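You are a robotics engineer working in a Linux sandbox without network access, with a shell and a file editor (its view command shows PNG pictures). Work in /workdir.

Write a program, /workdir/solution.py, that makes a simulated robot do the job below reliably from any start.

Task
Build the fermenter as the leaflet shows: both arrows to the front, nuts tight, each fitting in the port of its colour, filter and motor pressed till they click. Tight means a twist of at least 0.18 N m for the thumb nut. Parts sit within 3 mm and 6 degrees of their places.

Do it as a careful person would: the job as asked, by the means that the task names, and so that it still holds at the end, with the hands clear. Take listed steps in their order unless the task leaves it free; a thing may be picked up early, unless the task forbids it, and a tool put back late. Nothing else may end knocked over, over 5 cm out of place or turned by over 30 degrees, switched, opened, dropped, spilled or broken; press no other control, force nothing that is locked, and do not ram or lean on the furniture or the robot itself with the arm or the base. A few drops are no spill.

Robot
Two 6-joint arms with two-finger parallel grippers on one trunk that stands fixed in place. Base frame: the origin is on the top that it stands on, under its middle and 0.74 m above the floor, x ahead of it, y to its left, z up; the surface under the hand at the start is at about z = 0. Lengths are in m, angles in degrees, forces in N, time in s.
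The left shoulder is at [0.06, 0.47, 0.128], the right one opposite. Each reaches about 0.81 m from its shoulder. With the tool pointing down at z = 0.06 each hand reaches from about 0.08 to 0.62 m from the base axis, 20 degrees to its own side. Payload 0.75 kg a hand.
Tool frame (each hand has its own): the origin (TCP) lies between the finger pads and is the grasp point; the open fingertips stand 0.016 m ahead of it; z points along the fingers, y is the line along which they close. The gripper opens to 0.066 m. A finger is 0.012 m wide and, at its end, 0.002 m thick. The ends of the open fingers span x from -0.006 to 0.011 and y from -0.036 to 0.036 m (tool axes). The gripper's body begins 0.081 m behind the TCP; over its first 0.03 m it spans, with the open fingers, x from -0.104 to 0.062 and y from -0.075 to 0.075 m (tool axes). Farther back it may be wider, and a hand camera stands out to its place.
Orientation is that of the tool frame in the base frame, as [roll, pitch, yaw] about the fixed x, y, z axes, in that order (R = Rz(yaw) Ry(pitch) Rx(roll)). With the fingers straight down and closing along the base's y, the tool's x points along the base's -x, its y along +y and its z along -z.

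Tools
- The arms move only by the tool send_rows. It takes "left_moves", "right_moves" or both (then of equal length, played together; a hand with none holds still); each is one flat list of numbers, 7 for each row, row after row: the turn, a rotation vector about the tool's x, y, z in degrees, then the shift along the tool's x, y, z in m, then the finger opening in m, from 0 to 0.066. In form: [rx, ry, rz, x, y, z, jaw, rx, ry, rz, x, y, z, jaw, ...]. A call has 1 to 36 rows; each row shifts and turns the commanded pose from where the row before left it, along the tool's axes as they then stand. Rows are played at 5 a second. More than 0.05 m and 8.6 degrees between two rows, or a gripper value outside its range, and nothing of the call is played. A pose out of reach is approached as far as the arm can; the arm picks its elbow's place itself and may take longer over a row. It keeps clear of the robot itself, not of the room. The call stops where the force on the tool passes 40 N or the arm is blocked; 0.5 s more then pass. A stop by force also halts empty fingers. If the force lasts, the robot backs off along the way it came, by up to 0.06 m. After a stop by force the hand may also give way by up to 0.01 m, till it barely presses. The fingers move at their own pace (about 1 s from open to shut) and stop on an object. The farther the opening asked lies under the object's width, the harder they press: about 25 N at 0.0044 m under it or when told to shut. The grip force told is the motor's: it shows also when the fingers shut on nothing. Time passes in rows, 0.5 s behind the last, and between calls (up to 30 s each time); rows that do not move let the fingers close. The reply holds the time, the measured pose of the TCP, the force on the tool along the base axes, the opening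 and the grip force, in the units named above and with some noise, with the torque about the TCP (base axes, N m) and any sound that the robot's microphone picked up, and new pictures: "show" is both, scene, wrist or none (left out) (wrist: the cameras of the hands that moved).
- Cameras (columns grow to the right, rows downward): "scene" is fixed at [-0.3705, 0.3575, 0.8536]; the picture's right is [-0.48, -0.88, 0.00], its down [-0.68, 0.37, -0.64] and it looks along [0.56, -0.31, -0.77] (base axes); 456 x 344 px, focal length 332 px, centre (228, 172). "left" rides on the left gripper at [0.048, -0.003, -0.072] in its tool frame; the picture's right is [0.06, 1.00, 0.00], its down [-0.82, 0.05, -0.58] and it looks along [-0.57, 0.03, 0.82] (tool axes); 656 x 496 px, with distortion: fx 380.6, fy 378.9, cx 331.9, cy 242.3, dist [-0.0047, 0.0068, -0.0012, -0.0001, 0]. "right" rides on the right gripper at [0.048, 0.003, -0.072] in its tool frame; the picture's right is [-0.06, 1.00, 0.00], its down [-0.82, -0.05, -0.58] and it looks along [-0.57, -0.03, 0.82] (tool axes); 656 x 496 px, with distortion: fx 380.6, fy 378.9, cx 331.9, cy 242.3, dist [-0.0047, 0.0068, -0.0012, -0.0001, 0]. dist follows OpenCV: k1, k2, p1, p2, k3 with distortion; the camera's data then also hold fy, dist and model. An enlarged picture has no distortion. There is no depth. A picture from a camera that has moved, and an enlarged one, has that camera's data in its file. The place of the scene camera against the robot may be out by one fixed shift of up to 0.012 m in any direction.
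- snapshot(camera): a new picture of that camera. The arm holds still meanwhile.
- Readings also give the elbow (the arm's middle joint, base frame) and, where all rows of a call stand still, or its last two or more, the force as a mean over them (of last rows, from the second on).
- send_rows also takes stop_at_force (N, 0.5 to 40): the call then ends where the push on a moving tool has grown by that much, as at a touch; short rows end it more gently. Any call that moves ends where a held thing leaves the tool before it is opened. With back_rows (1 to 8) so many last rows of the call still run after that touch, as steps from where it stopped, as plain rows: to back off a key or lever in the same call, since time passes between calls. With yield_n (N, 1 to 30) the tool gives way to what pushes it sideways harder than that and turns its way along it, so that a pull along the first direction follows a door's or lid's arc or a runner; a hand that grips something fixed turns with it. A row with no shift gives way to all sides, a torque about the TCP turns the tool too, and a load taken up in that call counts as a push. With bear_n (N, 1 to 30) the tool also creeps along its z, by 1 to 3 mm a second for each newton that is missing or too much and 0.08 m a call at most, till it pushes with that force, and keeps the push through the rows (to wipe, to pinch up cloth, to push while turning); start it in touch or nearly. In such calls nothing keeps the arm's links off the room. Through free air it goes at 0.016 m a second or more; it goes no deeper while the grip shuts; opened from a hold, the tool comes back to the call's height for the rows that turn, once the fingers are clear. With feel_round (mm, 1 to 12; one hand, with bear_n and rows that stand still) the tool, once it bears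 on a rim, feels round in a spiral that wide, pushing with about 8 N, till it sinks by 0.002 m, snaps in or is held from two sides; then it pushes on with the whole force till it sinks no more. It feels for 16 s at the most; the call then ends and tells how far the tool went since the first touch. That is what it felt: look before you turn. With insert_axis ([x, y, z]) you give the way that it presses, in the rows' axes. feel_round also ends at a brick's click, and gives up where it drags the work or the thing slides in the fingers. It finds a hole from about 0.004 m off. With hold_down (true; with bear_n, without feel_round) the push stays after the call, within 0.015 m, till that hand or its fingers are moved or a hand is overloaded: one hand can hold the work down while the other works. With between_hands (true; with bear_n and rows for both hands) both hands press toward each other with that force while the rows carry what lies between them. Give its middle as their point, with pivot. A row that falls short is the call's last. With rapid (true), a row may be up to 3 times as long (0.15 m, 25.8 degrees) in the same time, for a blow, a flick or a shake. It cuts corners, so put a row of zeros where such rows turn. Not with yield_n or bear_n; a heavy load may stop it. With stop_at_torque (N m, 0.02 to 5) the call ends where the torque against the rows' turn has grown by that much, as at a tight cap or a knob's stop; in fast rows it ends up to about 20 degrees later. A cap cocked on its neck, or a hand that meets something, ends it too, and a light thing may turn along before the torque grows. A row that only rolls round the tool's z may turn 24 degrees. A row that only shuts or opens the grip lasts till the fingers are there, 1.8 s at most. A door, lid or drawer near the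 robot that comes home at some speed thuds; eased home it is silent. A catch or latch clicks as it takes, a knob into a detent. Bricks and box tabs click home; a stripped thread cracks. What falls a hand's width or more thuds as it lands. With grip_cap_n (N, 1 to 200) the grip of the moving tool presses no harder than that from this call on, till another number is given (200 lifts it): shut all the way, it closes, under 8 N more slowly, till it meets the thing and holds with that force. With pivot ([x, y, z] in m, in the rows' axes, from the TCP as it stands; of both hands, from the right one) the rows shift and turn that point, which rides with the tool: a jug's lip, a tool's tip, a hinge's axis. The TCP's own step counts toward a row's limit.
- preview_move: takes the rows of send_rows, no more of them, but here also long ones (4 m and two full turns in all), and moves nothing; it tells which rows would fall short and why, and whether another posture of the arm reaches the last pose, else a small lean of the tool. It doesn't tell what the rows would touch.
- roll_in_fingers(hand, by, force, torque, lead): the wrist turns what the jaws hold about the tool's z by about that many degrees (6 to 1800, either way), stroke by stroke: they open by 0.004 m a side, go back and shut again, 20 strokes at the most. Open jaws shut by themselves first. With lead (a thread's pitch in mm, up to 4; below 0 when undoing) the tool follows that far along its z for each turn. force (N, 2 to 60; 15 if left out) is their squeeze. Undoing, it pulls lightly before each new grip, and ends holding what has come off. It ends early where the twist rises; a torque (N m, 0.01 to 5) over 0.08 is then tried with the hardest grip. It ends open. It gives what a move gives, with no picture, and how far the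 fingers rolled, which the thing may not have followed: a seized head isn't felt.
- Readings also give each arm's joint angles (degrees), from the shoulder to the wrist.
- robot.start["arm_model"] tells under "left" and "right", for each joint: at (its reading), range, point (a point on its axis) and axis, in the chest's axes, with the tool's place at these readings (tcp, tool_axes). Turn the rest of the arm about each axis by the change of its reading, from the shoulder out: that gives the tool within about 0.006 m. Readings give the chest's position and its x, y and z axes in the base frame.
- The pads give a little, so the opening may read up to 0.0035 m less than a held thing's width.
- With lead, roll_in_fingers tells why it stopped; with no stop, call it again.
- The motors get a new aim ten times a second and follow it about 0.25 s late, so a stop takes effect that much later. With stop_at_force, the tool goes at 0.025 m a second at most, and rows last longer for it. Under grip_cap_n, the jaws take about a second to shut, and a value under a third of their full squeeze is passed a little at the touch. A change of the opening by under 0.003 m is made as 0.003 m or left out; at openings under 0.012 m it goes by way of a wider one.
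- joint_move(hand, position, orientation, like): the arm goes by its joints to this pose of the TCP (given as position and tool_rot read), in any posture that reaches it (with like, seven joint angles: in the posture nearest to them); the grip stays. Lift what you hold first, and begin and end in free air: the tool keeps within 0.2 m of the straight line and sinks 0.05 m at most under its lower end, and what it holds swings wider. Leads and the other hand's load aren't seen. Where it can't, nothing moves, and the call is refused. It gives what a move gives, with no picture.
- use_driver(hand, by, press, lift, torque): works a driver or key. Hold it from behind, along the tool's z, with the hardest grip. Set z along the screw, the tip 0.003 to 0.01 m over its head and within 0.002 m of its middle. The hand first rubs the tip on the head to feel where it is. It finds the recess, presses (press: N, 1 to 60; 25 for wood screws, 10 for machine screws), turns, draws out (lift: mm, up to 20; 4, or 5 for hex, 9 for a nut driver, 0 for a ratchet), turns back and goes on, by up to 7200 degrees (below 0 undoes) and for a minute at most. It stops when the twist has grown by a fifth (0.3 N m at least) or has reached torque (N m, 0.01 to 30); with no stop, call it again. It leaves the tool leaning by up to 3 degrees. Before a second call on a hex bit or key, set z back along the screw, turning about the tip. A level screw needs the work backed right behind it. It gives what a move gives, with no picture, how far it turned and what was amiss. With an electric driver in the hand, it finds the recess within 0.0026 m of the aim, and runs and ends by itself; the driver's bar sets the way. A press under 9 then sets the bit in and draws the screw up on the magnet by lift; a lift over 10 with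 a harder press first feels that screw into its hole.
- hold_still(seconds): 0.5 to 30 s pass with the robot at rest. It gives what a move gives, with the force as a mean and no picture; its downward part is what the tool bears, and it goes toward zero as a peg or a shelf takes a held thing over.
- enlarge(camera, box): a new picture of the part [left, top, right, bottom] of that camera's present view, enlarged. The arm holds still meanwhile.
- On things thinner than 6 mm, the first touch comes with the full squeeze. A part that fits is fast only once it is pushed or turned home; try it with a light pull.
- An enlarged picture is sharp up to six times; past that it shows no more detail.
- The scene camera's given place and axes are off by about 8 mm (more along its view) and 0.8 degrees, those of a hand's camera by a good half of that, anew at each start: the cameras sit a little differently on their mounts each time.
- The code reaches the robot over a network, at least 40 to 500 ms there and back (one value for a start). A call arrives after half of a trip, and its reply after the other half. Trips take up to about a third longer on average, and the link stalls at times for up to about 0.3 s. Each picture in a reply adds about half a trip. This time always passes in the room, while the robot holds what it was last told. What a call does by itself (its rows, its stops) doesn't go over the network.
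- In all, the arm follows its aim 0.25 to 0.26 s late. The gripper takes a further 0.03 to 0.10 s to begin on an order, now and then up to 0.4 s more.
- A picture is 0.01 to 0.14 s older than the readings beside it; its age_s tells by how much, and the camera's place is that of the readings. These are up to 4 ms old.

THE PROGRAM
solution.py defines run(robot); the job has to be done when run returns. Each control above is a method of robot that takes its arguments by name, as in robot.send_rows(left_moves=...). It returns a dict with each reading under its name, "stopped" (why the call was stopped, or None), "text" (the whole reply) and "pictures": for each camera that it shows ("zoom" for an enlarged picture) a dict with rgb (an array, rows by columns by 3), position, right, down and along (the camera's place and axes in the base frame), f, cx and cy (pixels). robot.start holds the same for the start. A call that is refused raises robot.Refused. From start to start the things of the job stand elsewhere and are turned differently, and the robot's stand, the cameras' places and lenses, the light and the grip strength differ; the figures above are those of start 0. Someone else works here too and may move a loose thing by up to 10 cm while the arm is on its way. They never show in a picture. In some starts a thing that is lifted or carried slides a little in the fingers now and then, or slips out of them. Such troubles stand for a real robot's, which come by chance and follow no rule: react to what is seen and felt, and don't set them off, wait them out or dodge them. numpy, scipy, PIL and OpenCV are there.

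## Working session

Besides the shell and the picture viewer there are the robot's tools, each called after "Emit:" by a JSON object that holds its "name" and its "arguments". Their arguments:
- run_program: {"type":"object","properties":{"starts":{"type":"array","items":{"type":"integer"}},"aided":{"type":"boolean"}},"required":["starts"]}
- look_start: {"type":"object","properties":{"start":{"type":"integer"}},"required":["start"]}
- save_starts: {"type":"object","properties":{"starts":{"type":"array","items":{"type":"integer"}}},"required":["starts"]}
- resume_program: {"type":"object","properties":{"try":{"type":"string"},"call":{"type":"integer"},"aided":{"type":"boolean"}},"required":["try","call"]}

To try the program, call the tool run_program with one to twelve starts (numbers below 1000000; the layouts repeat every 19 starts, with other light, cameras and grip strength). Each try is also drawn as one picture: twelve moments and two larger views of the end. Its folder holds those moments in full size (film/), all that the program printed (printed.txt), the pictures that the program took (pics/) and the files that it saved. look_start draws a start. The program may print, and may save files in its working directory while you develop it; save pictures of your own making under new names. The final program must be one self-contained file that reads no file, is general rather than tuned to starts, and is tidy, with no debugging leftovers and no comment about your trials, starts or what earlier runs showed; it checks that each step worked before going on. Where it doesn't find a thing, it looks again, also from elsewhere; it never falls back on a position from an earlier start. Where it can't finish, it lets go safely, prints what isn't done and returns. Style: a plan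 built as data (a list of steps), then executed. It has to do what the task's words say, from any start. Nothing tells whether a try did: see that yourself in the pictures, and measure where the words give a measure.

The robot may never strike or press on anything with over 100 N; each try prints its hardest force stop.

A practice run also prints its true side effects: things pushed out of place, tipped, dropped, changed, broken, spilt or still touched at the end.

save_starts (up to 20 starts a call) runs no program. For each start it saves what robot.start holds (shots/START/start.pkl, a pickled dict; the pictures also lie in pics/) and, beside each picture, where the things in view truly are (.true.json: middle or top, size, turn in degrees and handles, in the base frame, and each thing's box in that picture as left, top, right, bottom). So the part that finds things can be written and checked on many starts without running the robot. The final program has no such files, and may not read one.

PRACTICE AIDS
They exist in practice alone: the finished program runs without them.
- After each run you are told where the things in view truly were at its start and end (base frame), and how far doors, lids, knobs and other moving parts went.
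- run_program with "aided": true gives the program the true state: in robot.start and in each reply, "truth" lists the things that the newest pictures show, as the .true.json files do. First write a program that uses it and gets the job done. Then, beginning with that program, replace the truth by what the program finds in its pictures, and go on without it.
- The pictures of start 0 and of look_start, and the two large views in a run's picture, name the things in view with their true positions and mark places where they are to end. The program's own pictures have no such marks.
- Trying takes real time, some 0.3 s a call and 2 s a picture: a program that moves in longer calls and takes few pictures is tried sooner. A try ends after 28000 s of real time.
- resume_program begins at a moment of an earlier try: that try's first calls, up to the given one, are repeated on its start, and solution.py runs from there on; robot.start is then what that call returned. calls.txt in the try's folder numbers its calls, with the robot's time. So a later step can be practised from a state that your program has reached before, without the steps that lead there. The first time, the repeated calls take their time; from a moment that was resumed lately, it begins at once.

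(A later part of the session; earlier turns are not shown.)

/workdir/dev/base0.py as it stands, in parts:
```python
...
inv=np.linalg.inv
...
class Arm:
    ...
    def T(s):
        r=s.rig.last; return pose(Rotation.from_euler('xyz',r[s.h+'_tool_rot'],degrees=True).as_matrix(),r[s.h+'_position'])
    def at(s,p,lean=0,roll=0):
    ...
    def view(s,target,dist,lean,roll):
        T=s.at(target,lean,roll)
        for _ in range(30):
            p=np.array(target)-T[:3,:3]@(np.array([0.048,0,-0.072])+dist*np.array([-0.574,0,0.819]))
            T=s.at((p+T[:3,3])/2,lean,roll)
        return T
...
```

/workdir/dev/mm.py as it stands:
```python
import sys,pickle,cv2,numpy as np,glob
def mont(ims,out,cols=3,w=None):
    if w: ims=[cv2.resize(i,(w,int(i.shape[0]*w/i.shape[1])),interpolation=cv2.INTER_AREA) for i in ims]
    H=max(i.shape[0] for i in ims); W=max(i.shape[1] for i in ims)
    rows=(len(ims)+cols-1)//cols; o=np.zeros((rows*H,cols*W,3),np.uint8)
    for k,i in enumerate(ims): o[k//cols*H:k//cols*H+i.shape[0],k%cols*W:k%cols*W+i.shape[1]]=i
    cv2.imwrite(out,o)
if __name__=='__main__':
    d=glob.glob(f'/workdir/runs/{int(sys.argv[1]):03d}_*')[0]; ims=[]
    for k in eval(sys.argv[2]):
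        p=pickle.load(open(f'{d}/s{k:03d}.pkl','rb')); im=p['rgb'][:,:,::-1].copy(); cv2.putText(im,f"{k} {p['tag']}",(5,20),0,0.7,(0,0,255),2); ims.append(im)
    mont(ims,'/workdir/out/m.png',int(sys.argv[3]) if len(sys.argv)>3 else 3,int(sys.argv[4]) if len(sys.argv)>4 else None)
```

View /workdir/out/m1.png

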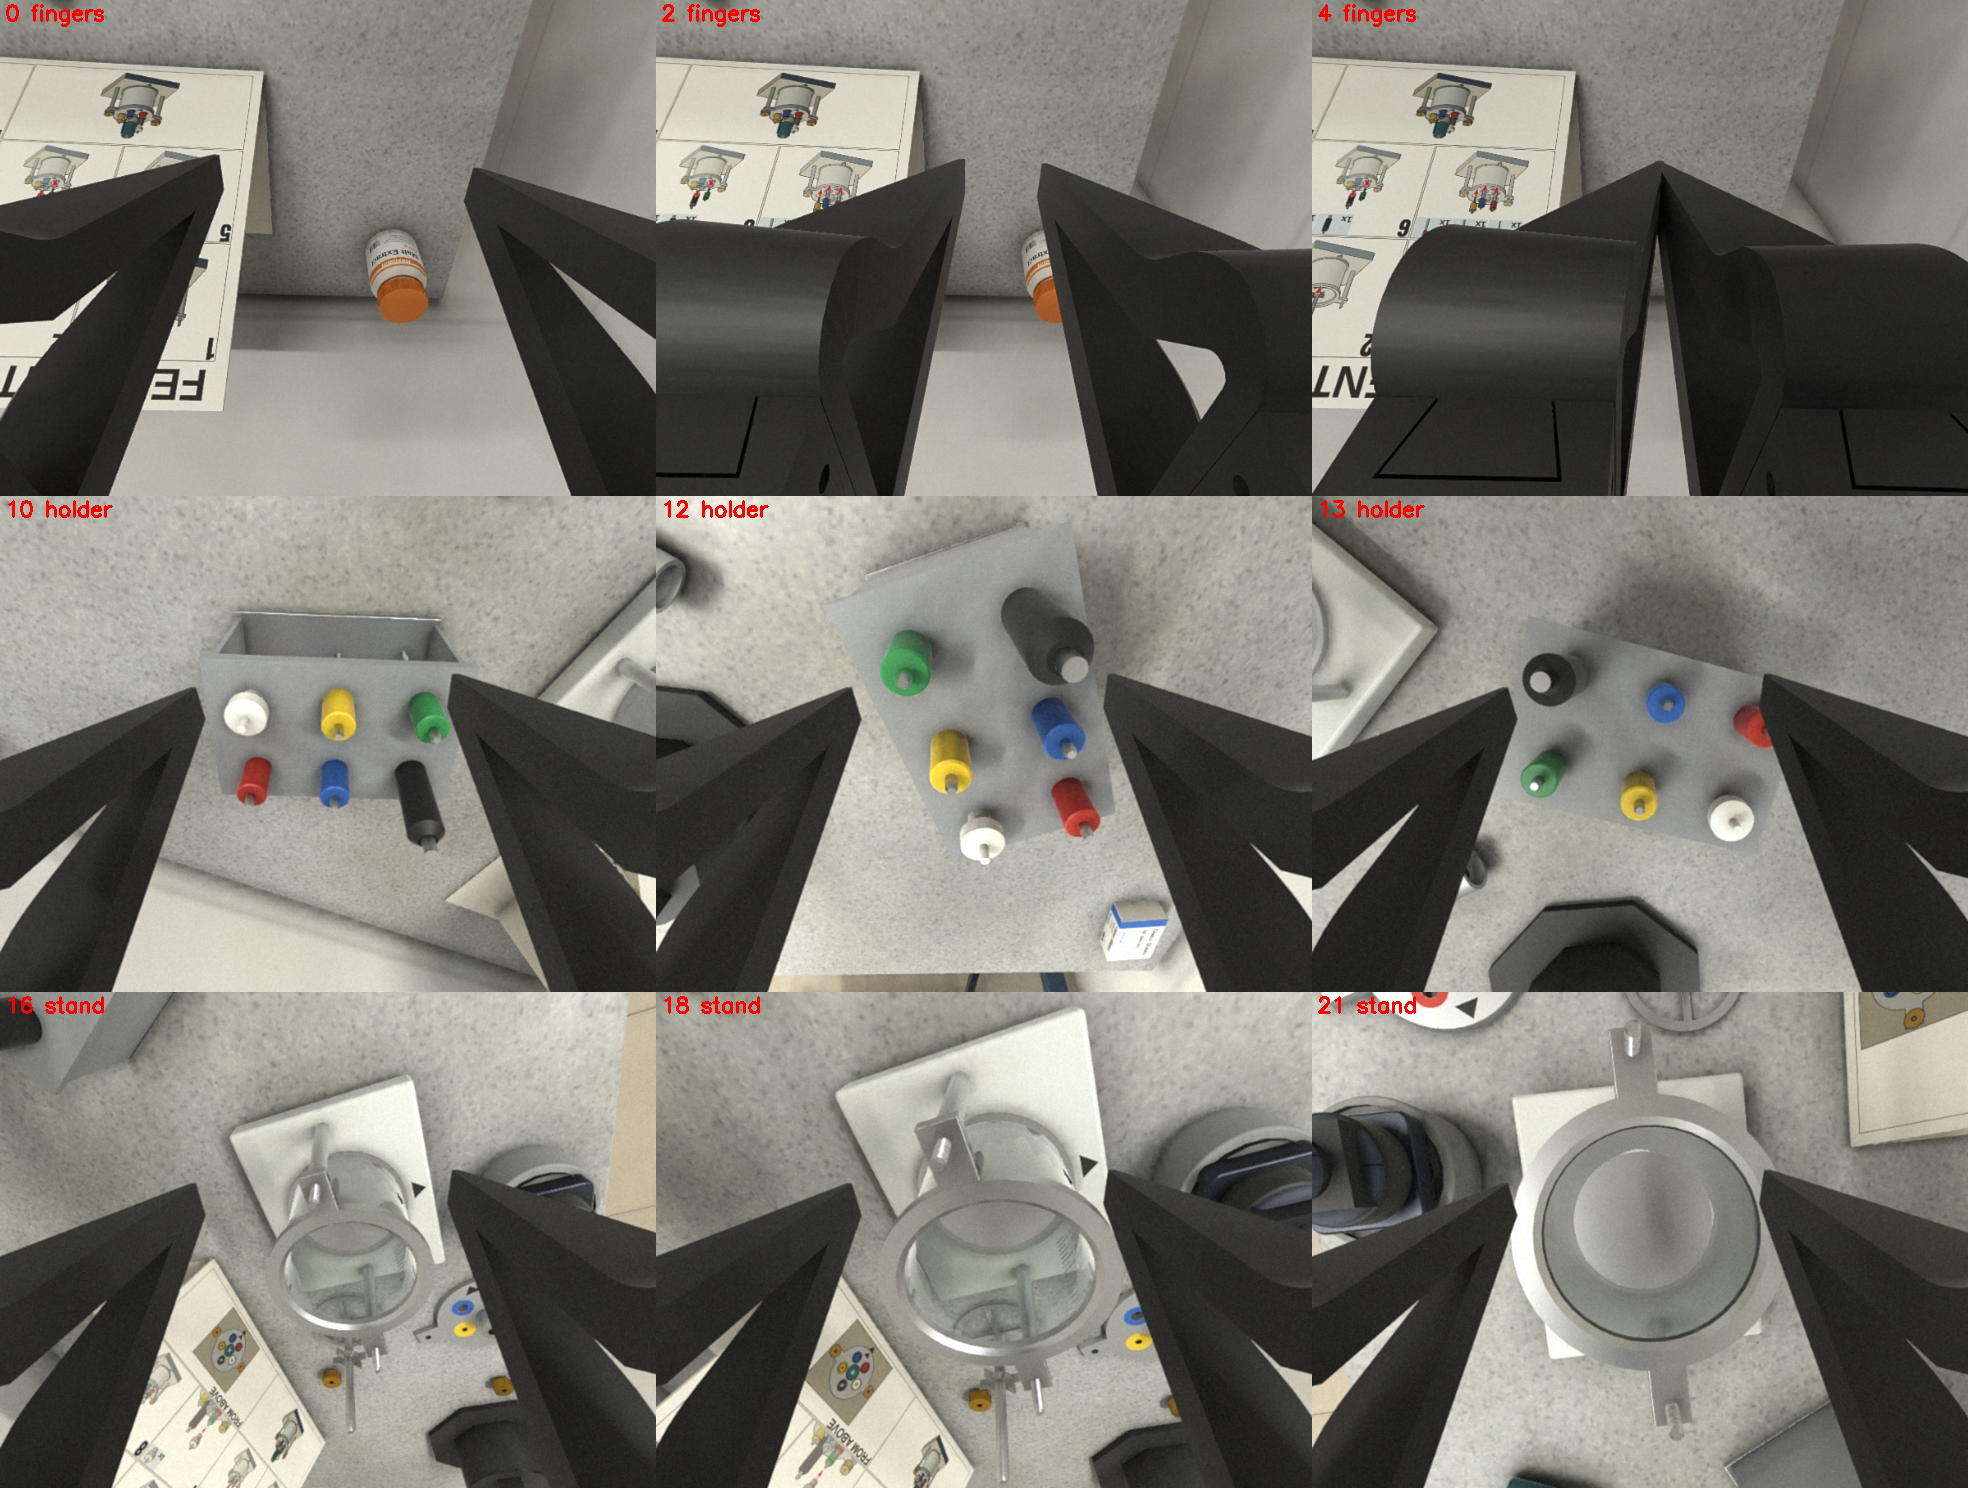

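View /workdir/out/m.png

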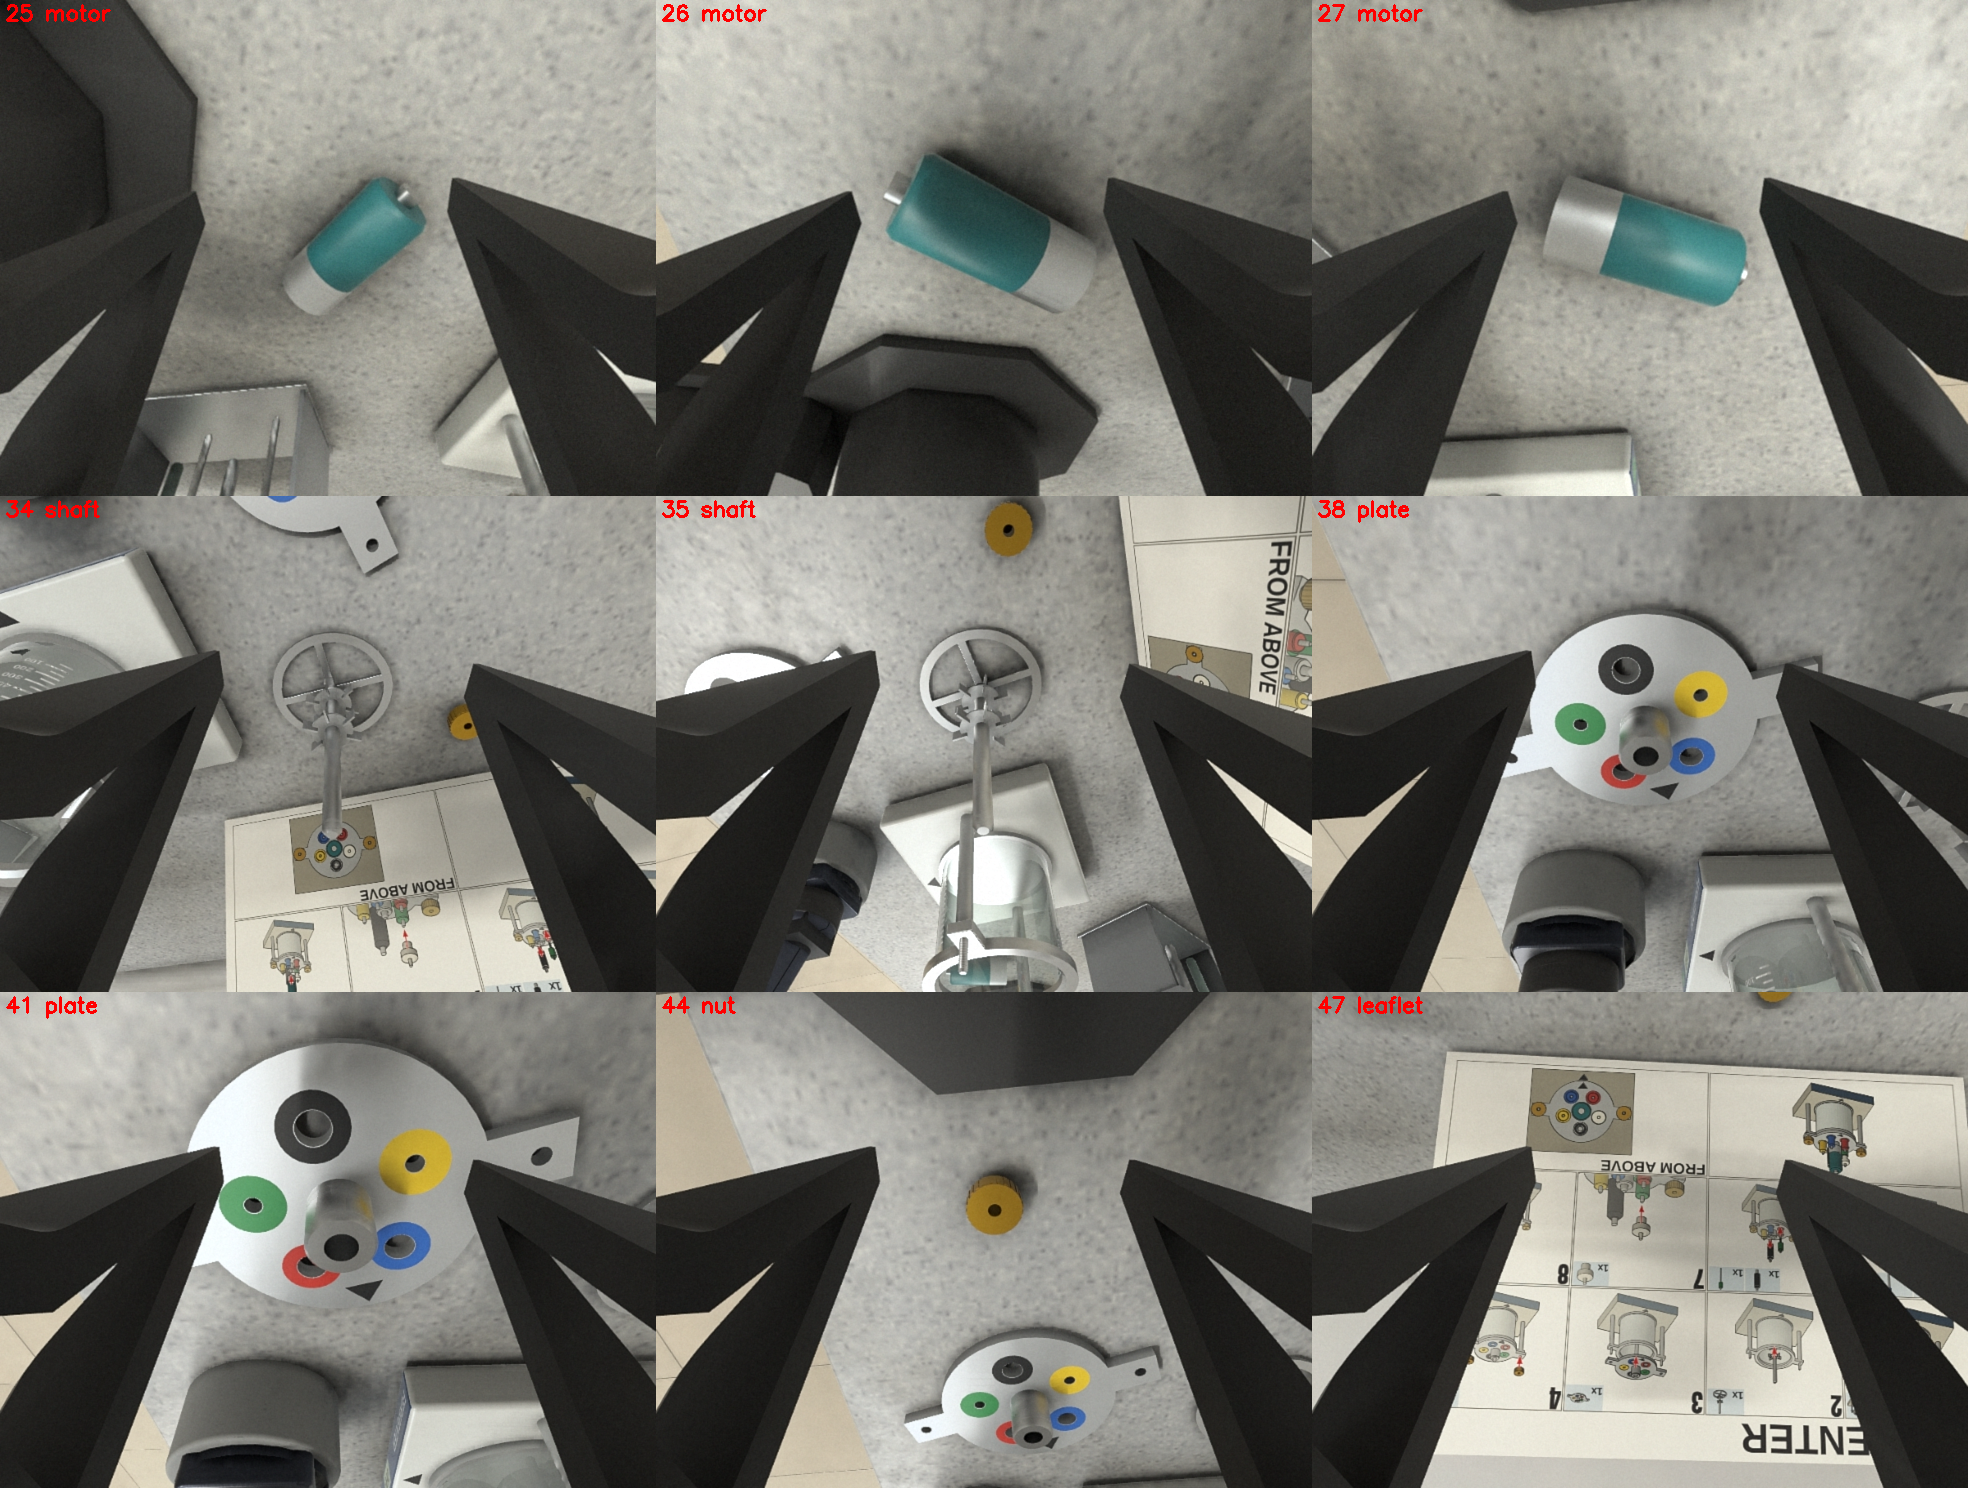

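```bash
cd /workdir && mkdir -p src && cat > src/10_head.py <<'E'
"""Builds the fermenter of the leaflet with two soft arms.

The arms' readings are only roughly true, so every grasp and every insertion
is steered by the hand cameras: edge models of the parts are fitted to the
pictures, which tells both where the hand is and how a part sits in it.
Lengths are in metres; angles are in degrees unless a name says otherwise.
"""
import cv2
import numpy as np
from numpy.linalg import inv, norm
from scipy.spatial.transform import Rotation

# ------------------------------------------------------------------ geometry

X, Y, Z = np.eye(3)


def unit(v):
    return v / np.maximum(norm(v, axis=-1, keepdims=True), 1e-12)


def rot(radians):
    return cv2.Rodrigues(np.array(radians, float))[0]


def rotvec(R):
    return Rotation.from_matrix(R[:3, :3]).as_rotvec()


def rx(angle):
    return rot(X * np.radians(angle))


def ry(angle):
    return rot(Y * np.radians(angle))


def rz(angle):
    return rot(Z * np.radians(angle))


def pose(R=np.eye(3), p=(0, 0, 0)):
    T = np.eye(4)
    T[:3, :3], T[:3, 3] = R[:3, :3], p
    return T


def shift(x=0.0, y=0.0, z=0.0):
    return pose(p=(x, y, z))


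def apply(T, points):
    return np.asarray(points, float) @ T[:3, :3].T + T[:3, 3]


def twist(T):
    """A pose as six numbers: its rotation vector (radians) and its shift."""
    return np.r_[rotvec(T), T[:3, 3]]


def untwist(v):
    return pose(rot(v[:3]), v[3:])


def wrap(angle):
    return (angle + 180) % 360 - 180


def heading(v):
    return np.degrees(np.arctan2(v[1], v[0]))


def angle_between(a, b):
    return np.degrees(np.arctan2(norm(np.cross(a, b)), np.dot(a, b)))


def swing(a, b):
    """The least rotation that turns direction a into direction b."""
    return rot(unit(np.cross(a, b)) * np.radians(angle_between(a, b)))


def adjoint(T):
    """Carries a small twist from the frame T into the frame that T is given in."""
    A = np.zeros((6, 6))
    A[:3, :3] = A[3:, 3:] = T[:3, :3]
    A[3:, :3] = np.cross(T[:3, 3], T[:3, :3].T).T
    return A


def spread(turn, move):
    """Covariance of a twist from its spreads in degrees and metres."""
    return np.diag(np.r_[np.radians(turn) * np.ones(3), move * np.ones(3)] ** 2)

E
cat > src/20_fit.py <<'E'

# --------------------------------------------------------------- edge models

# The step in Lab colour that is met on going into a face of each kind.
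KEYS = {
    "any": (0, 0, 0), "dark": (-1, 0, 0), "bright": (1, 0, 0),
    "red": (0, 0.85, 0.53), "green": (0, -0.87, 0.5), "blue": (0, 0.25, -0.97),
    "yellow": (0, 0, 1), "brass": (0, 0.22, 0.97), "teal": (0, -0.93, -0.36),
}


class Shape:
    """The edges of a part, and the solids that hide them, in the part's frame."""

    def __init__(self):
        self.edges = np.zeros((0, 13))  # point, tangent, inward, key, half
        self.walls, self.drums, self.blocks, self.rings = [], [], [], []

    def add(self, points, tangents, inward, key, half=0):
        columns = np.broadcast_arrays(points, tangents, inward, np.array(KEYS[key], float))
        self.edges = np.vstack([self.edges, np.c_[np.hstack(columns), np.full(len(points), half)]])

    def circle(self, at, z, radius, key="any", n=32, half=0, arc=(0, 360)):
        """A level circle; half is 1 for only its near side, -1 for only its far side."""
        a = np.radians(arc[0] + (arc[1] - arc[0]) * (np.arange(n) + 0.5) / n)
        out = np.c_[np.cos(a), np.sin(a), 0 * a]
        self.add(np.r_[at, z] + radius * out, np.cross(Z, out), -out, key, half)

    def line(self, a, b, key="any", n=10):
        """A straight edge; seen from above, its keyed face lies on its left."""
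        a, b = np.array(a, float), np.array(b, float)
        along = unit(b - a)
        self.add(a + np.outer((np.arange(n) + 0.5) / n, b - a), along, np.cross(Z, along), key)

    def cylinder(self, at, low, high, radius, key="any", n=10):
        """An upright solid cylinder, with the two outlines of its wall."""
        self.walls.append((np.array(at, float), low, high, radius, key, n))
        self.drums.append((np.array(at, float), low, high, radius))

    def outline(self, eye):
        """All edge samples for a camera at eye, and which of them it can see."""
        rows = [self.edges]
        for at, low, high, radius, key, n in self.walls:
            to_eye = eye[:2] - at
            opening = np.arccos(min(1.0, radius / max(norm(to_eye), 1e-9)))
            for side in (-1, 1):
                a = np.arctan2(to_eye[1], to_eye[0]) + side * opening
                out = np.array([np.cos(a), np.sin(a), 0])
                row = np.tile(np.r_[np.r_[at, 0] + radius * out, Z, -out, KEYS[key], 0], (n, 1))
                row[:, 2] = low + (high - low) * (np.arange(n) + 0.5) / n
                rows.append(row)
        edges = np.vstack(rows)
        facing = -np.sum((eye - edges[:, :3]) * edges[:, 6:9], axis=1)
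        return edges, (facing * edges[:, 12] >= 0) & ~self.hides(edges[:, :3], eye, -0.0003)

    def hides(self, points, eye, margin):
        """Which points lie behind or in the part's solids, grown by margin."""
        ray = eye - points
        ray[np.abs(ray) < 1e-9] = 1e-9
        hidden = np.zeros(len(points), bool)
        for at, low, high, radius in self.drums:
            ends = (np.array([[low - margin], [high + margin]]) - points[:, 2]) / ray[:, 2]
            first, last = np.maximum(ends.min(0), 0), np.minimum(ends.max(0), 1)
            off = points[:, :2] - at
            nearest = np.clip(-np.sum(off * ray[:, :2], 1) / np.sum(ray[:, :2] ** 2, 1), first, last)
            hidden |= (first < last) & (norm(off + nearest[:, None] * ray[:, :2], axis=1) < radius + margin)
        for low, high in self.blocks:
            ends = (np.array([np.subtract(low, margin), np.add(high, margin)])[:, None] - points) / ray
            hidden |= np.maximum(ends.min(0).max(1), 0) < np.minimum(ends.max(0).min(1), 1)
        for z, inner, outer in self.rings:
            t = (z - points[:, 2]) / ray[:, 2]
            r = norm(points[:, :2] + t[:, None] * ray[:, :2], axis=1)
            hidden |= (t > 1e-3) & (t < 1) & (r > inner - margin) & (r < outer + margin)
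        return hidden


class View:
    """One picture, free of distortion, ready for edge searches."""

    def __init__(self, picture):
        f = picture["f"]
        self.K = np.array([[f, 0, picture["cx"] - 0.5], [0, picture.get("fy", f), picture["cy"] - 0.5], [0, 0, 1]])
        self.rgb = np.ascontiguousarray(picture["rgb"], np.uint8)
        if picture.get("dist") is not None:
            self.rgb = cv2.undistort(self.rgb, self.K, np.array(picture["dist"], float))
        self.size = np.array(self.rgb.shape[1::-1])
        self.lab = cv2.cvtColor(cv2.GaussianBlur(self.rgb.astype(np.float32) / 255, (0, 0), 0.8), cv2.COLOR_RGB2Lab)
        self.slopes = [cv2.Sobel(self.lab, -1, 1 - k, k, scale=1 / 8) for k in (0, 1)]
        axes = np.array([picture["right"], picture["down"], picture["along"]], float).T
        self.told = pose(Rotation.from_matrix(axes).as_matrix(), picture["position"])
        self.place = self.told
        self.blind = np.zeros(self.rgb.shape[:2], bool)
        self.screens = []  # (shape, pose in the camera's frame) of what may stand in front

    def project(self, points):
        points = np.asarray(points, float)
        return points[..., :2] / np.maximum(points[..., 2:], 1e-3) * np.diag(self.K)[:2] + self.K[:2, 2]

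    def ray(self, pixel):
        pixel = np.asarray(pixel, float)
        flat = (pixel - self.K[:2, 2]) / np.diag(self.K)[:2]
        return unit(np.concatenate([flat, np.ones(flat.shape[:-1] + (1,))], axis=-1))

    def pixel(self, points):
        """Where points of the base frame show."""
        return self.project(apply(inv(self.place), points))

    def ground(self, pixel, z):
        """The point of the base frame at height z that a pixel shows."""
        ray = self.ray(pixel) @ self.place[:3, :3].T
        return self.place[:3, 3] + ray * (z - self.place[2, 3]) / np.minimum(ray[..., 2:], -1e-3)

    def shows(self, pixels):
        inside = np.all((pixels > 3) & (pixels < self.size - 4), axis=-1)
        at = np.clip(np.rint(pixels), 0, self.size - 1).astype(int)
        return inside & ~self.blind[at[..., 1], at[..., 0]]

    def samples(self, shape, T):
        """Visible edge samples of a shape at pose T: index, point, pixel, inward normal, key."""
        edges, seen = shape.outline(inv(T)[:3, 3])
        points = apply(T, edges[:, :3])
        pixels = self.project(points)
        seen &= (points[:, 2] > 0.02) & self.shows(pixels)
        for screen, at in self.screens:
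            seen &= ~screen.hides(apply(inv(at), points), inv(at)[:3, 3], 0.0015)
        edges, points, pixels = edges[seen], points[seen], pixels[seen]
        along = self.project(points + 1e-4 * edges[:, 3:6] @ T[:3, :3].T) - pixels
        inward = self.project(points + 1e-4 * edges[:, 6:9] @ T[:3, :3].T) - pixels
        normals = unit(along[:, ::-1] * (1, -1))
        normals[np.sum(normals * inward, 1) < 0] *= -1
        return np.flatnonzero(seen), edges[:, :3], pixels, normals, edges[:, 9:12]

    def steps(self, pixels, normals, keys):
        """How sharply the colour steps as keyed, for several pixels of each sample."""
        at = pixels.astype(np.float32)
        across = sum(cv2.remap(self.slopes[k], at, None, cv2.INTER_LINEAR) * normals[:, k, None, None].astype(np.float32)
                     for k in (0, 1))
        keyed = np.einsum("nmc,nc->nm", across, keys.astype(np.float32))
        return np.where(keys.any(1)[:, None], np.maximum(keyed, 0), np.abs(across[..., 0])) * self.shows(pixels)


class Fit:
    """A shape's pose in a camera's frame, with how well the picture bears it out."""

    def __init__(self, T, weight=np.zeros((6, 6)), hits=0, count=0):
        self.T, self.weight, self.hits, self.count = T, weight, hits, count
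        self.share = hits / max(count, 1)

    def good(self, share=0.5, hits=25):
        return self.share >= share and self.hits >= hits


def sensitivity(view, T, points, normals):
    """Pixels that each sample moves along its normal for a twist of the shape."""
    seen = apply(T, points)
    pull = normals * np.diag(view.K)[:2] / seen[:, 2:]
    pull = np.c_[pull, -np.sum(pull * seen[:, :2], 1) / seen[:, 2]] @ T[:3, :3]
    return np.c_[np.cross(points, pull), pull]


def nearest_edges(view, pixels, normals, keys, width):
    """For each sample, the offset of the likeliest edge along its normal, and its strength."""
    offsets = np.arange(-2.5 * width - 1, 2.5 * width + 1.01, 0.5)
    line = pixels[:, None] + offsets[:, None] * normals[:, None]
    along = (normals[:, ::-1] * (1, -1))[:, None]
    step = sum(view.steps(line + k * along, normals, keys) for k in (-1.2, 0, 1.2)) / 3
    before, here, after = step[:, :-2], step[:, 1:-1], step[:, 2:]
    strength = here ** 2 / (here ** 2 + 2.0 ** 2) * ((here > before) & (here >= after) & (here > 0.6))
    best = np.arange(len(pixels)), np.argmax(strength * np.exp(-0.5 * (offsets[1:-1] / width) ** 2), axis=1)
    bend = np.minimum(before[best] - 2 * here[best] + after[best], -1e-6)
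    return offsets[1:-1][best[1]] + np.clip(0.25 * (before[best] - after[best]) / bend, -0.25, 0.25), strength[best]


def refine(view, shape, T, doubt, start=None, widths=(4, 3, 2, 2, 1.4, 1, 1, 0.8)):
    """Pulls a shape onto the picture's edges; doubt is the covariance of the guess T."""
    guess, prior = T, inv(doubt)
    T = T if start is None else start
    for width in widths:
        _, points, pixels, normals, keys = view.samples(shape, T)
        if len(points) < 8:
            return Fit(guess)
        offset, strength = nearest_edges(view, pixels, normals, keys, width)
        J, away, step = sensitivity(view, T, points, normals), twist(inv(guess) @ T), np.zeros(6)
        for _ in range(4):
            trust = np.sqrt(strength) / (1 + ((offset - J @ step) / width) ** 2) ** 2 / (1.5 * width) ** 2
            weight = (J.T * trust) @ J
            step = np.linalg.solve(weight + prior, (J.T * trust) @ offset - prior @ away)
        T = T @ untwist(step)
    hits = np.sum((np.abs(offset - J @ step) < 0.9) & (strength > 0.2))
    return Fit(T, weight, int(hits), len(points))


def match(view, shape, T, doubt, reach, tries=3):
    """Slides a shape over the picture, by up to reach pixels, and refines its best places."""
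    _, _, pixels, normals, keys = view.samples(shape, T)
    if len(pixels) < 8:
        return Fit(T)
    some = slice(None, None, 1 + len(pixels) // 260)
    line = np.arange(-reach, reach + 0.1, 1.5)
    moves = np.stack(np.meshgrid(line, line), -1).reshape(-1, 2)
    step = view.steps(pixels[some, None] + moves, normals[some], keys[some])
    score = cv2.GaussianBlur(np.mean(step / (step + 2.5), 0).reshape(len(line), -1), (0, 0), 0.8).ravel()
    fits, middle = [], pixels.mean(0)
    for _ in range(tries):
        move = moves[np.argmax(score)]
        score[norm(moves - move, axis=1) < 6] = 0
        turned = swing(view.ray(middle), view.ray(middle + move)) @ T[:3, 3]
        fits.append(refine(view, shape, T, doubt, start=pose(T, turned)))
    return max(fits, key=lambda fit: fit.hits * fit.share)

E
cat > dev/geo.py <<'E'
import sys,pickle,glob
sys.path.insert(0,'/workdir/dev')
for f in ('10_head','20_fit'): exec(open(f'/workdir/src/{f}.py').read())
from mm import mont
O=(0,0)
def load(run,k): return pickle.load(open(glob.glob(f'/workdir/runs/{run:03d}_*')[0]+f'/s{k:03d}.pkl','rb'))
def fingers(v):
    dark=(v.lab[...,0]<30).astype(np.uint8); n,l=cv2.connectedComponents(dark)
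    m=np.isin(l,[x for x in (l[270,10],l[280,645],l[470,60],l[470,610]) if x>0]).astype(np.uint8)
    v.blind=cv2.dilate(m,np.ones((9,9)))>0
def draw(v,shape,T,im=None,sc=1):
    im=cv2.resize(v.rgb[:,:,::-1],None,fx=sc,fy=sc,interpolation=cv2.INTER_CUBIC) if im is None else im
    _,p,px,n,k=v.samples(shape,T)
    if len(p)==0: return im
    off,st=nearest_edges(v,px,n,k,1)
    for q,o,s in zip(px,off,st): cv2.circle(im,tuple(np.rint(((q+.5)*sc-.5)*16).astype(int)),16,(0,255,0) if abs(o)<.9 and s>.2 else (0,0,255),-1,cv2.LINE_AA,4)
    return im
def crop(v,shape,T,size=480):
    _,p,px,n,k=v.samples(shape,T); lo=px.min(0)-12; hi=px.max(0)+12; c=(lo+hi)/2; h=(hi-lo).max()/2; sc=size/2/h
    im=draw(v,shape,T,sc=sc); return cv2.getRectSubPix(im,(size,size),tuple((c*sc).tolist()))
def plate(g):
    s=Shape(); t=g['t']
    for c,a in dict(yellow=18,dark=90,green=162,red=234,blue=306).items():
        at=rz(a+g['a'+c])[:2,0]*g['R'+c]; s.circle(at,t,g['o'+c],c,36); s.circle(at,t,g['i'+c],'any',16)
    s.cylinder(O,t,g['top']-.001,g['boss'],n=8); s.circle(O,g['top'],g['bore'],'dark',20); s.circle(O,t,g['boss'],n=20,half=1)
    for k in (0,180):
        s.circle(O,t,0.06,n=40,arc=(k+11,k+169)); s.circle(O,0,0.06,n=30,arc=(k+11,k+169),half=1)
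        R=rz(k); w,e=g['lw'],g['le']
        P=np.array([[.061,-w,t],[e,-w,t],[e,w,t],[.061,w,t]])@R.T
        for a,b in zip(P,P[1:]): s.line(a,b,n=7)
        s.circle(R[:2,0]*g['stud'],t,g['hole'],'dark',12)
    P=[[0,-g['tip'],t],[g['aw'],-g['ab'],t],[-g['aw'],-g['ab'],t]]
    for i in range(3): s.line(P[i],P[(i+1)%3],'dark',5)
    return s
PL=dict(t=.006,top=.034,boss=.012,bore=.006,lw=.01,le=.09,stud=.078,hole=.0036,tip=.057,ab=.047,aw=.007)
for c,o,i in (('yellow',.0135,.0036),('dark',.0145,.0076),('green',.0135,.0036),('red',.0135,.0066),('blue',.0135,.0066)): PL.update({'a'+c:0,'R'+c:.036,'o'+c:o,'i'+c:i})
def stand(g):
    s=Shape(); z=g['z']; b=g['b']; zl=g['zl']
    s.circle(O,z,g['ri'],n=72)
    s.rings+= [(z,g['ri'],g['ro']),(zl,g['ri'],g['ro'])]
    s.drums.append((np.zeros(2),b,zl,.053))
    for k in (0,180):
        s.circle(O,z,g['ro'],n=36,arc=(k+11,k+169)); s.circle(O,zl,g['ro'],n=30,arc=(k+11,k+169),half=1)
        R=rz(k); w,e=g['lw'],g['le']
        P=np.array([[.061,-w,z],[e,-w,z],[e,w,z],[.061,w,z]])@R.T
        for a,c in zip(P,P[1:]): s.line(a,c,n=8)
        s.blocks.append((P.min(0)-(0,0,z-zl),P.max(0)))
        at=R[:2,0]*.078
        s.cylinder(at,b,zl,g['post'],n=16); s.circle(at,b,g['post'],n=12,half=1)
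        s.cylinder(at,z,g['top']-.002,g['stud'],n=6); s.circle(at,g['top'],g['stud']*.6,n=8,half=-1)
    w,f,k=g['w'],g['f'],g['k']
    P=np.array([[-w,-f,b],[w,-f,b],[w,k,b],[-w,k,b]])
    for i in range(4):
        a,c=P[i],P[(i+1)%4]; d=unit(c-a); n=np.cross(Z,d); t=np.linspace(.06,.94,24)[:,None]
        s.add(a+(c-a)*t+n*g['cham'],d,n,'bright',-1); s.add((a+(c-a)*t)*(1,1,0)+(0,0,g['z0']),d,n,'any',1)
    P=[[0,-g['tip'],b],[g['aw'],-g['ab'],b],[-g['aw'],-g['ab'],b]]
    for i in range(3): s.line(P[i],P[(i+1)%3],'dark',5)
    return s
ST=dict(z=.135,zl=.127,b=.03,ri=.049,ro=.06,lw=.009,le=.088,post=.006,top=.159,stud=.003,w=.095,f=.072,k=.088,cham=.001,z0=.002,tip=.068,ab=.057,aw=.007)
def truth(p,name):
    for t in p['truth']:
        if t['name']==name: return t
def bundle(build,g,views,Ts,fixed=(),iters=8,focal=False):
    names=[k for k in g if k not in fixed]; g=dict(g); g0=dict(g); ft=1
    for it in range(iters):
        width=max(0.9,4*0.7**it); n=len(names); N=n+1+6*len(views); H=np.zeros((N,N)); bb=np.zeros(N); s=build(g)
        ss=[build({**g,k:g[k]+1e-5}) for k in names]; rows=[]
        for i,(v,T) in enumerate(zip(views,Ts)):
            idx,p,px,nr,key=v.samples(s,T); off,st=nearest_edges(v,px,nr,key,width); Jp=sensitivity(v,T,p,nr); J=np.zeros((len(p),N)); J[:,n+1+6*i:n+7+6*i]=Jp
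            for j,s2 in enumerate(ss): J[:,j]=np.sum((s2.outline(inv(T)[:3,3])[0][idx,:3]-p)*Jp[:,3:],1)/1e-5
            J[:,n]=np.sum((px-v.K[:2,2])*nr,1)
            rows.append((J,off,st))
        J=np.vstack([r[0] for r in rows]); off=np.concatenate([r[1] for r in rows]); st=np.concatenate([r[2] for r in rows]); d=np.zeros(N)
        pr=np.r_[[1/(1 if k[0]=='a' and k not in('aw','ab') else .003)**2 for k in names],1e4 if focal else 1e14,np.ones(6*len(views))*1e3]
        for _ in range(4):
            w=np.sqrt(st)/(1+((off-J@d)/width)**2)**2; d=np.linalg.solve((J.T*w)@J+np.diag(pr),(J.T*w)@off)
        for j,k in enumerate(names): g[k]+=d[j]
        for v in views: v.K[0,0]*=1+d[n]; v.K[1,1]*=1+d[n]
        ft*=1+d[n]
        Ts=[T@untwist(d[n+1+6*i:n+7+6*i]) for i,T in enumerate(Ts)]
    r=off-J@d; print('rms',np.sqrt(np.sum(w*r*r)/w.sum()).round(3),'share',np.mean((abs(r)<.9)&(st>.2)).round(2),'focal',round(ft,4))
    print({k:round(float(x)*1000,2) for k,x in g.items()})
    return g,Ts
E
cat > dev/g1.py <<'E'
exec(open('/workdir/dev/geo.py').read())
res={}
ims=[]
for name,build,g,ks,off in (('head plate',plate,PL,[37,38,39,40,41,42,44],0),('fermenter stand',stand,ST,list(range(16,24))+[29,30,31,32],-.008)):
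    V=[];Ts=[]
    for k in ks:
        p=load(4,k); v=View(p); fingers(v)
        W=pose(rz(16),[.049,.161,0]) if off==0 else pose(rz(-90),[.168,-.05,0])@shift(0,off)
        f=match(v,build(g),inv(v.told)@W,spread(6,.03),50,5); V.append(v); Ts.append(f.T); print(k,f.hits,f.count,end='; ')
    g,Ts=bundle(build,g,V,Ts,fixed=('ayellow',))
    Ts=[match(v,build(g),T,spread(6,.03),20,5).T for v,T in zip(V,Ts)]
    g,Ts=bundle(build,g,V,Ts,fixed=('ayellow',),focal=True)
    for k,v,T in zip(ks,V,Ts):
        C=W@inv(T); print(k,'cam err mm',((C-v.told)[:3,3]*1000).round(1),'deg',np.degrees(rotvec(C[:3,:3]@v.told[:3,:3].T)).round(2))
    ims+=[crop(v,build(g),T) for v,T in list(zip(V,Ts))[:2 if off==0 else 6]]
mont(ims,'/workdir/out/m.png',4)
E
time python3 dev/g1.py
```

```text
37 230 481; 38 200 429; 39 204 469; 40 176 422; 41 159 411; 42 190 435; 44 204 464; rms 0.179 share 0.98 focal 1.0
{'t': 0.14, 'top': 26.1, 'boss': 12.93, 'bore': 5.94, 'lw': 12.12, 'le': 90.09, 'stud': 77.98, 'hole': 3.56, 'tip': 56.98, 'ab': 45.07, 'aw': 9.17, 'ayellow': 0.0, 'Ryellow': 33.97, 'oyellow': 13.37, 'iyellow': 3.42, 'adark': 103.29, 'Rdark': 33.98, 'odark': 13.31, 'idark': 7.31, 'agreen': 55.69, 'Rgreen': 34.01, 'ogreen': 13.23, 'igreen': 3.19, 'ared': 23.23, 'Rred': 34.09, 'ored': 13.17, 'ired': 6.09, 'ablue': -91.67, 'Rblue': 34.07, 'oblue': 13.29, 'iblue': 6.12}
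rms 0.178 share 0.98 focal 0.9962
{'t': 0.12, 'top': 26.06, 'boss': 12.94, 'bore': 5.94, 'lw': 12.13, 'le': 90.09, 'stud': 77.99, 'hole': 3.56, 'tip': 56.99, 'ab': 45.07, 'aw': 9.18, 'ayellow': 0.0, 'Ryellow': 33.98, 'oyellow': 13.37, 'iyellow': 3.42, 'adark': 90.85, 'Rdark': 33.99, 'odark': 13.3, 'idark': 7.31, 'agreen': 29.0, 'Rgreen': 34.01, 'ogreen': 13.23, 'igreen': 3.19, 'ared': 10.58, 'Rred': 34.08, 'ored': 13.18, 'ired': 6.1, 'ablue': -65.52, 'Rblue': 34.07, 'oblue': 13.29, 'iblue': 6.12}
37 cam err mm [-9.4 -3.1 -7.1] deg [-1.06 -1.2  -0.39]
38 cam err mm [-8.1 -1.8 -6.7] deg [-1.01 -1.05 -0.63]
39 cam err mm [-6.   0.5 -5.1] deg [-0.84 -1.29 -0.68]
40 cam err mm [-1.5 -0.5 -4.3] deg [-0.96 -1.45 -0.62]
41 cam err mm [-7.4 -1.  -6.2] deg [-0.91 -0.99 -0.73]
42 cam err mm [-7.9 -4.5 -7.7] deg [-1.13 -0.85 -0.7 ]
44 cam err mm [-8.5 -2.7 -6.1] deg [-0.92 -0.92 -0.53]
16 128 353; 17 154 332; 18 78 312; 19 179 337; 20 162 292; 21 113 242; 22 144 290; 23 112 318; 29 127 351; 30 103 312; 31 152 311; 32 102 248; rms 0.417 share 0.52 focal 1.0
{'z': 128.61, 'zl': 125.96, 'b': 25.4, 'ri': 47.52, 'ro': 60.77, 'lw': 8.25, 'le': 87.58, 'post': 5.91, 'top': 152.47, 'stud': 2.41, 'w': 98.06, 'f': 81.5, 'k': 85.24, 'cham': 4.58, 'z0': 21.23, 'tip': 75.77, 'ab': 59.38, 'aw': 12.76}
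rms 0.395 share 0.62 focal 0.9995
{'z': 133.31, 'zl': 132.5, 'b': 27.07, 'ri': 47.6, 'ro': 60.99, 'lw': 8.29, 'le': 87.78, 'post': 5.98, 'top': 157.47, 'stud': 2.48, 'w': 95.05, 'f': 78.94, 'k': 80.47, 'cham': -0.02, 'z0': 2.73, 'tip': 73.94, 'ab': 61.72, 'aw': 8.83}
16 cam err mm [-9.5 -3.1  0.4] deg [-1.88 -0.21  0.6 ]
17 cam err mm [-6.8 -7.9 -1. ] deg [-0.77 -0.07  0.48]
18 cam err mm [-7.2 -8.9 -1.2] deg [-1.34  1.01  0.47]
19 cam err mm [-7.7 -5.2  0.2] deg [-1.32  1.12  0.56]
20 cam err mm [-5.2 -0.4  2.2] deg [-1.67  2.2   0.46]
21 cam err mm [-4.   2.2 -1.4] deg [-1.01  0.27  0.61]
22 cam err mm [-5.6  0.5 -0.1] deg [-1.02 -0.13  0.66]
23 cam err mm [-11.7  -7.5  -0.5] deg [-0.94 -0.51  0.51]
29 cam err mm [-17.5  -8.2   1.7] deg [ 0.08 -1.53 -0.61]
30 cam err mm [  2.8 -19.6   9.3] deg [ 2.88  2.4  -2.42]
31 cam err mm [-14.3  -8.4  10.5] deg [ 2.58 -1.79 -1.09]
32 cam err mm [-14.1  -0.7   1.8] deg [-0.26 -2.55 -0.85]
real	0m9.724s
user	0m12.741s
sys	0m0.380s
```

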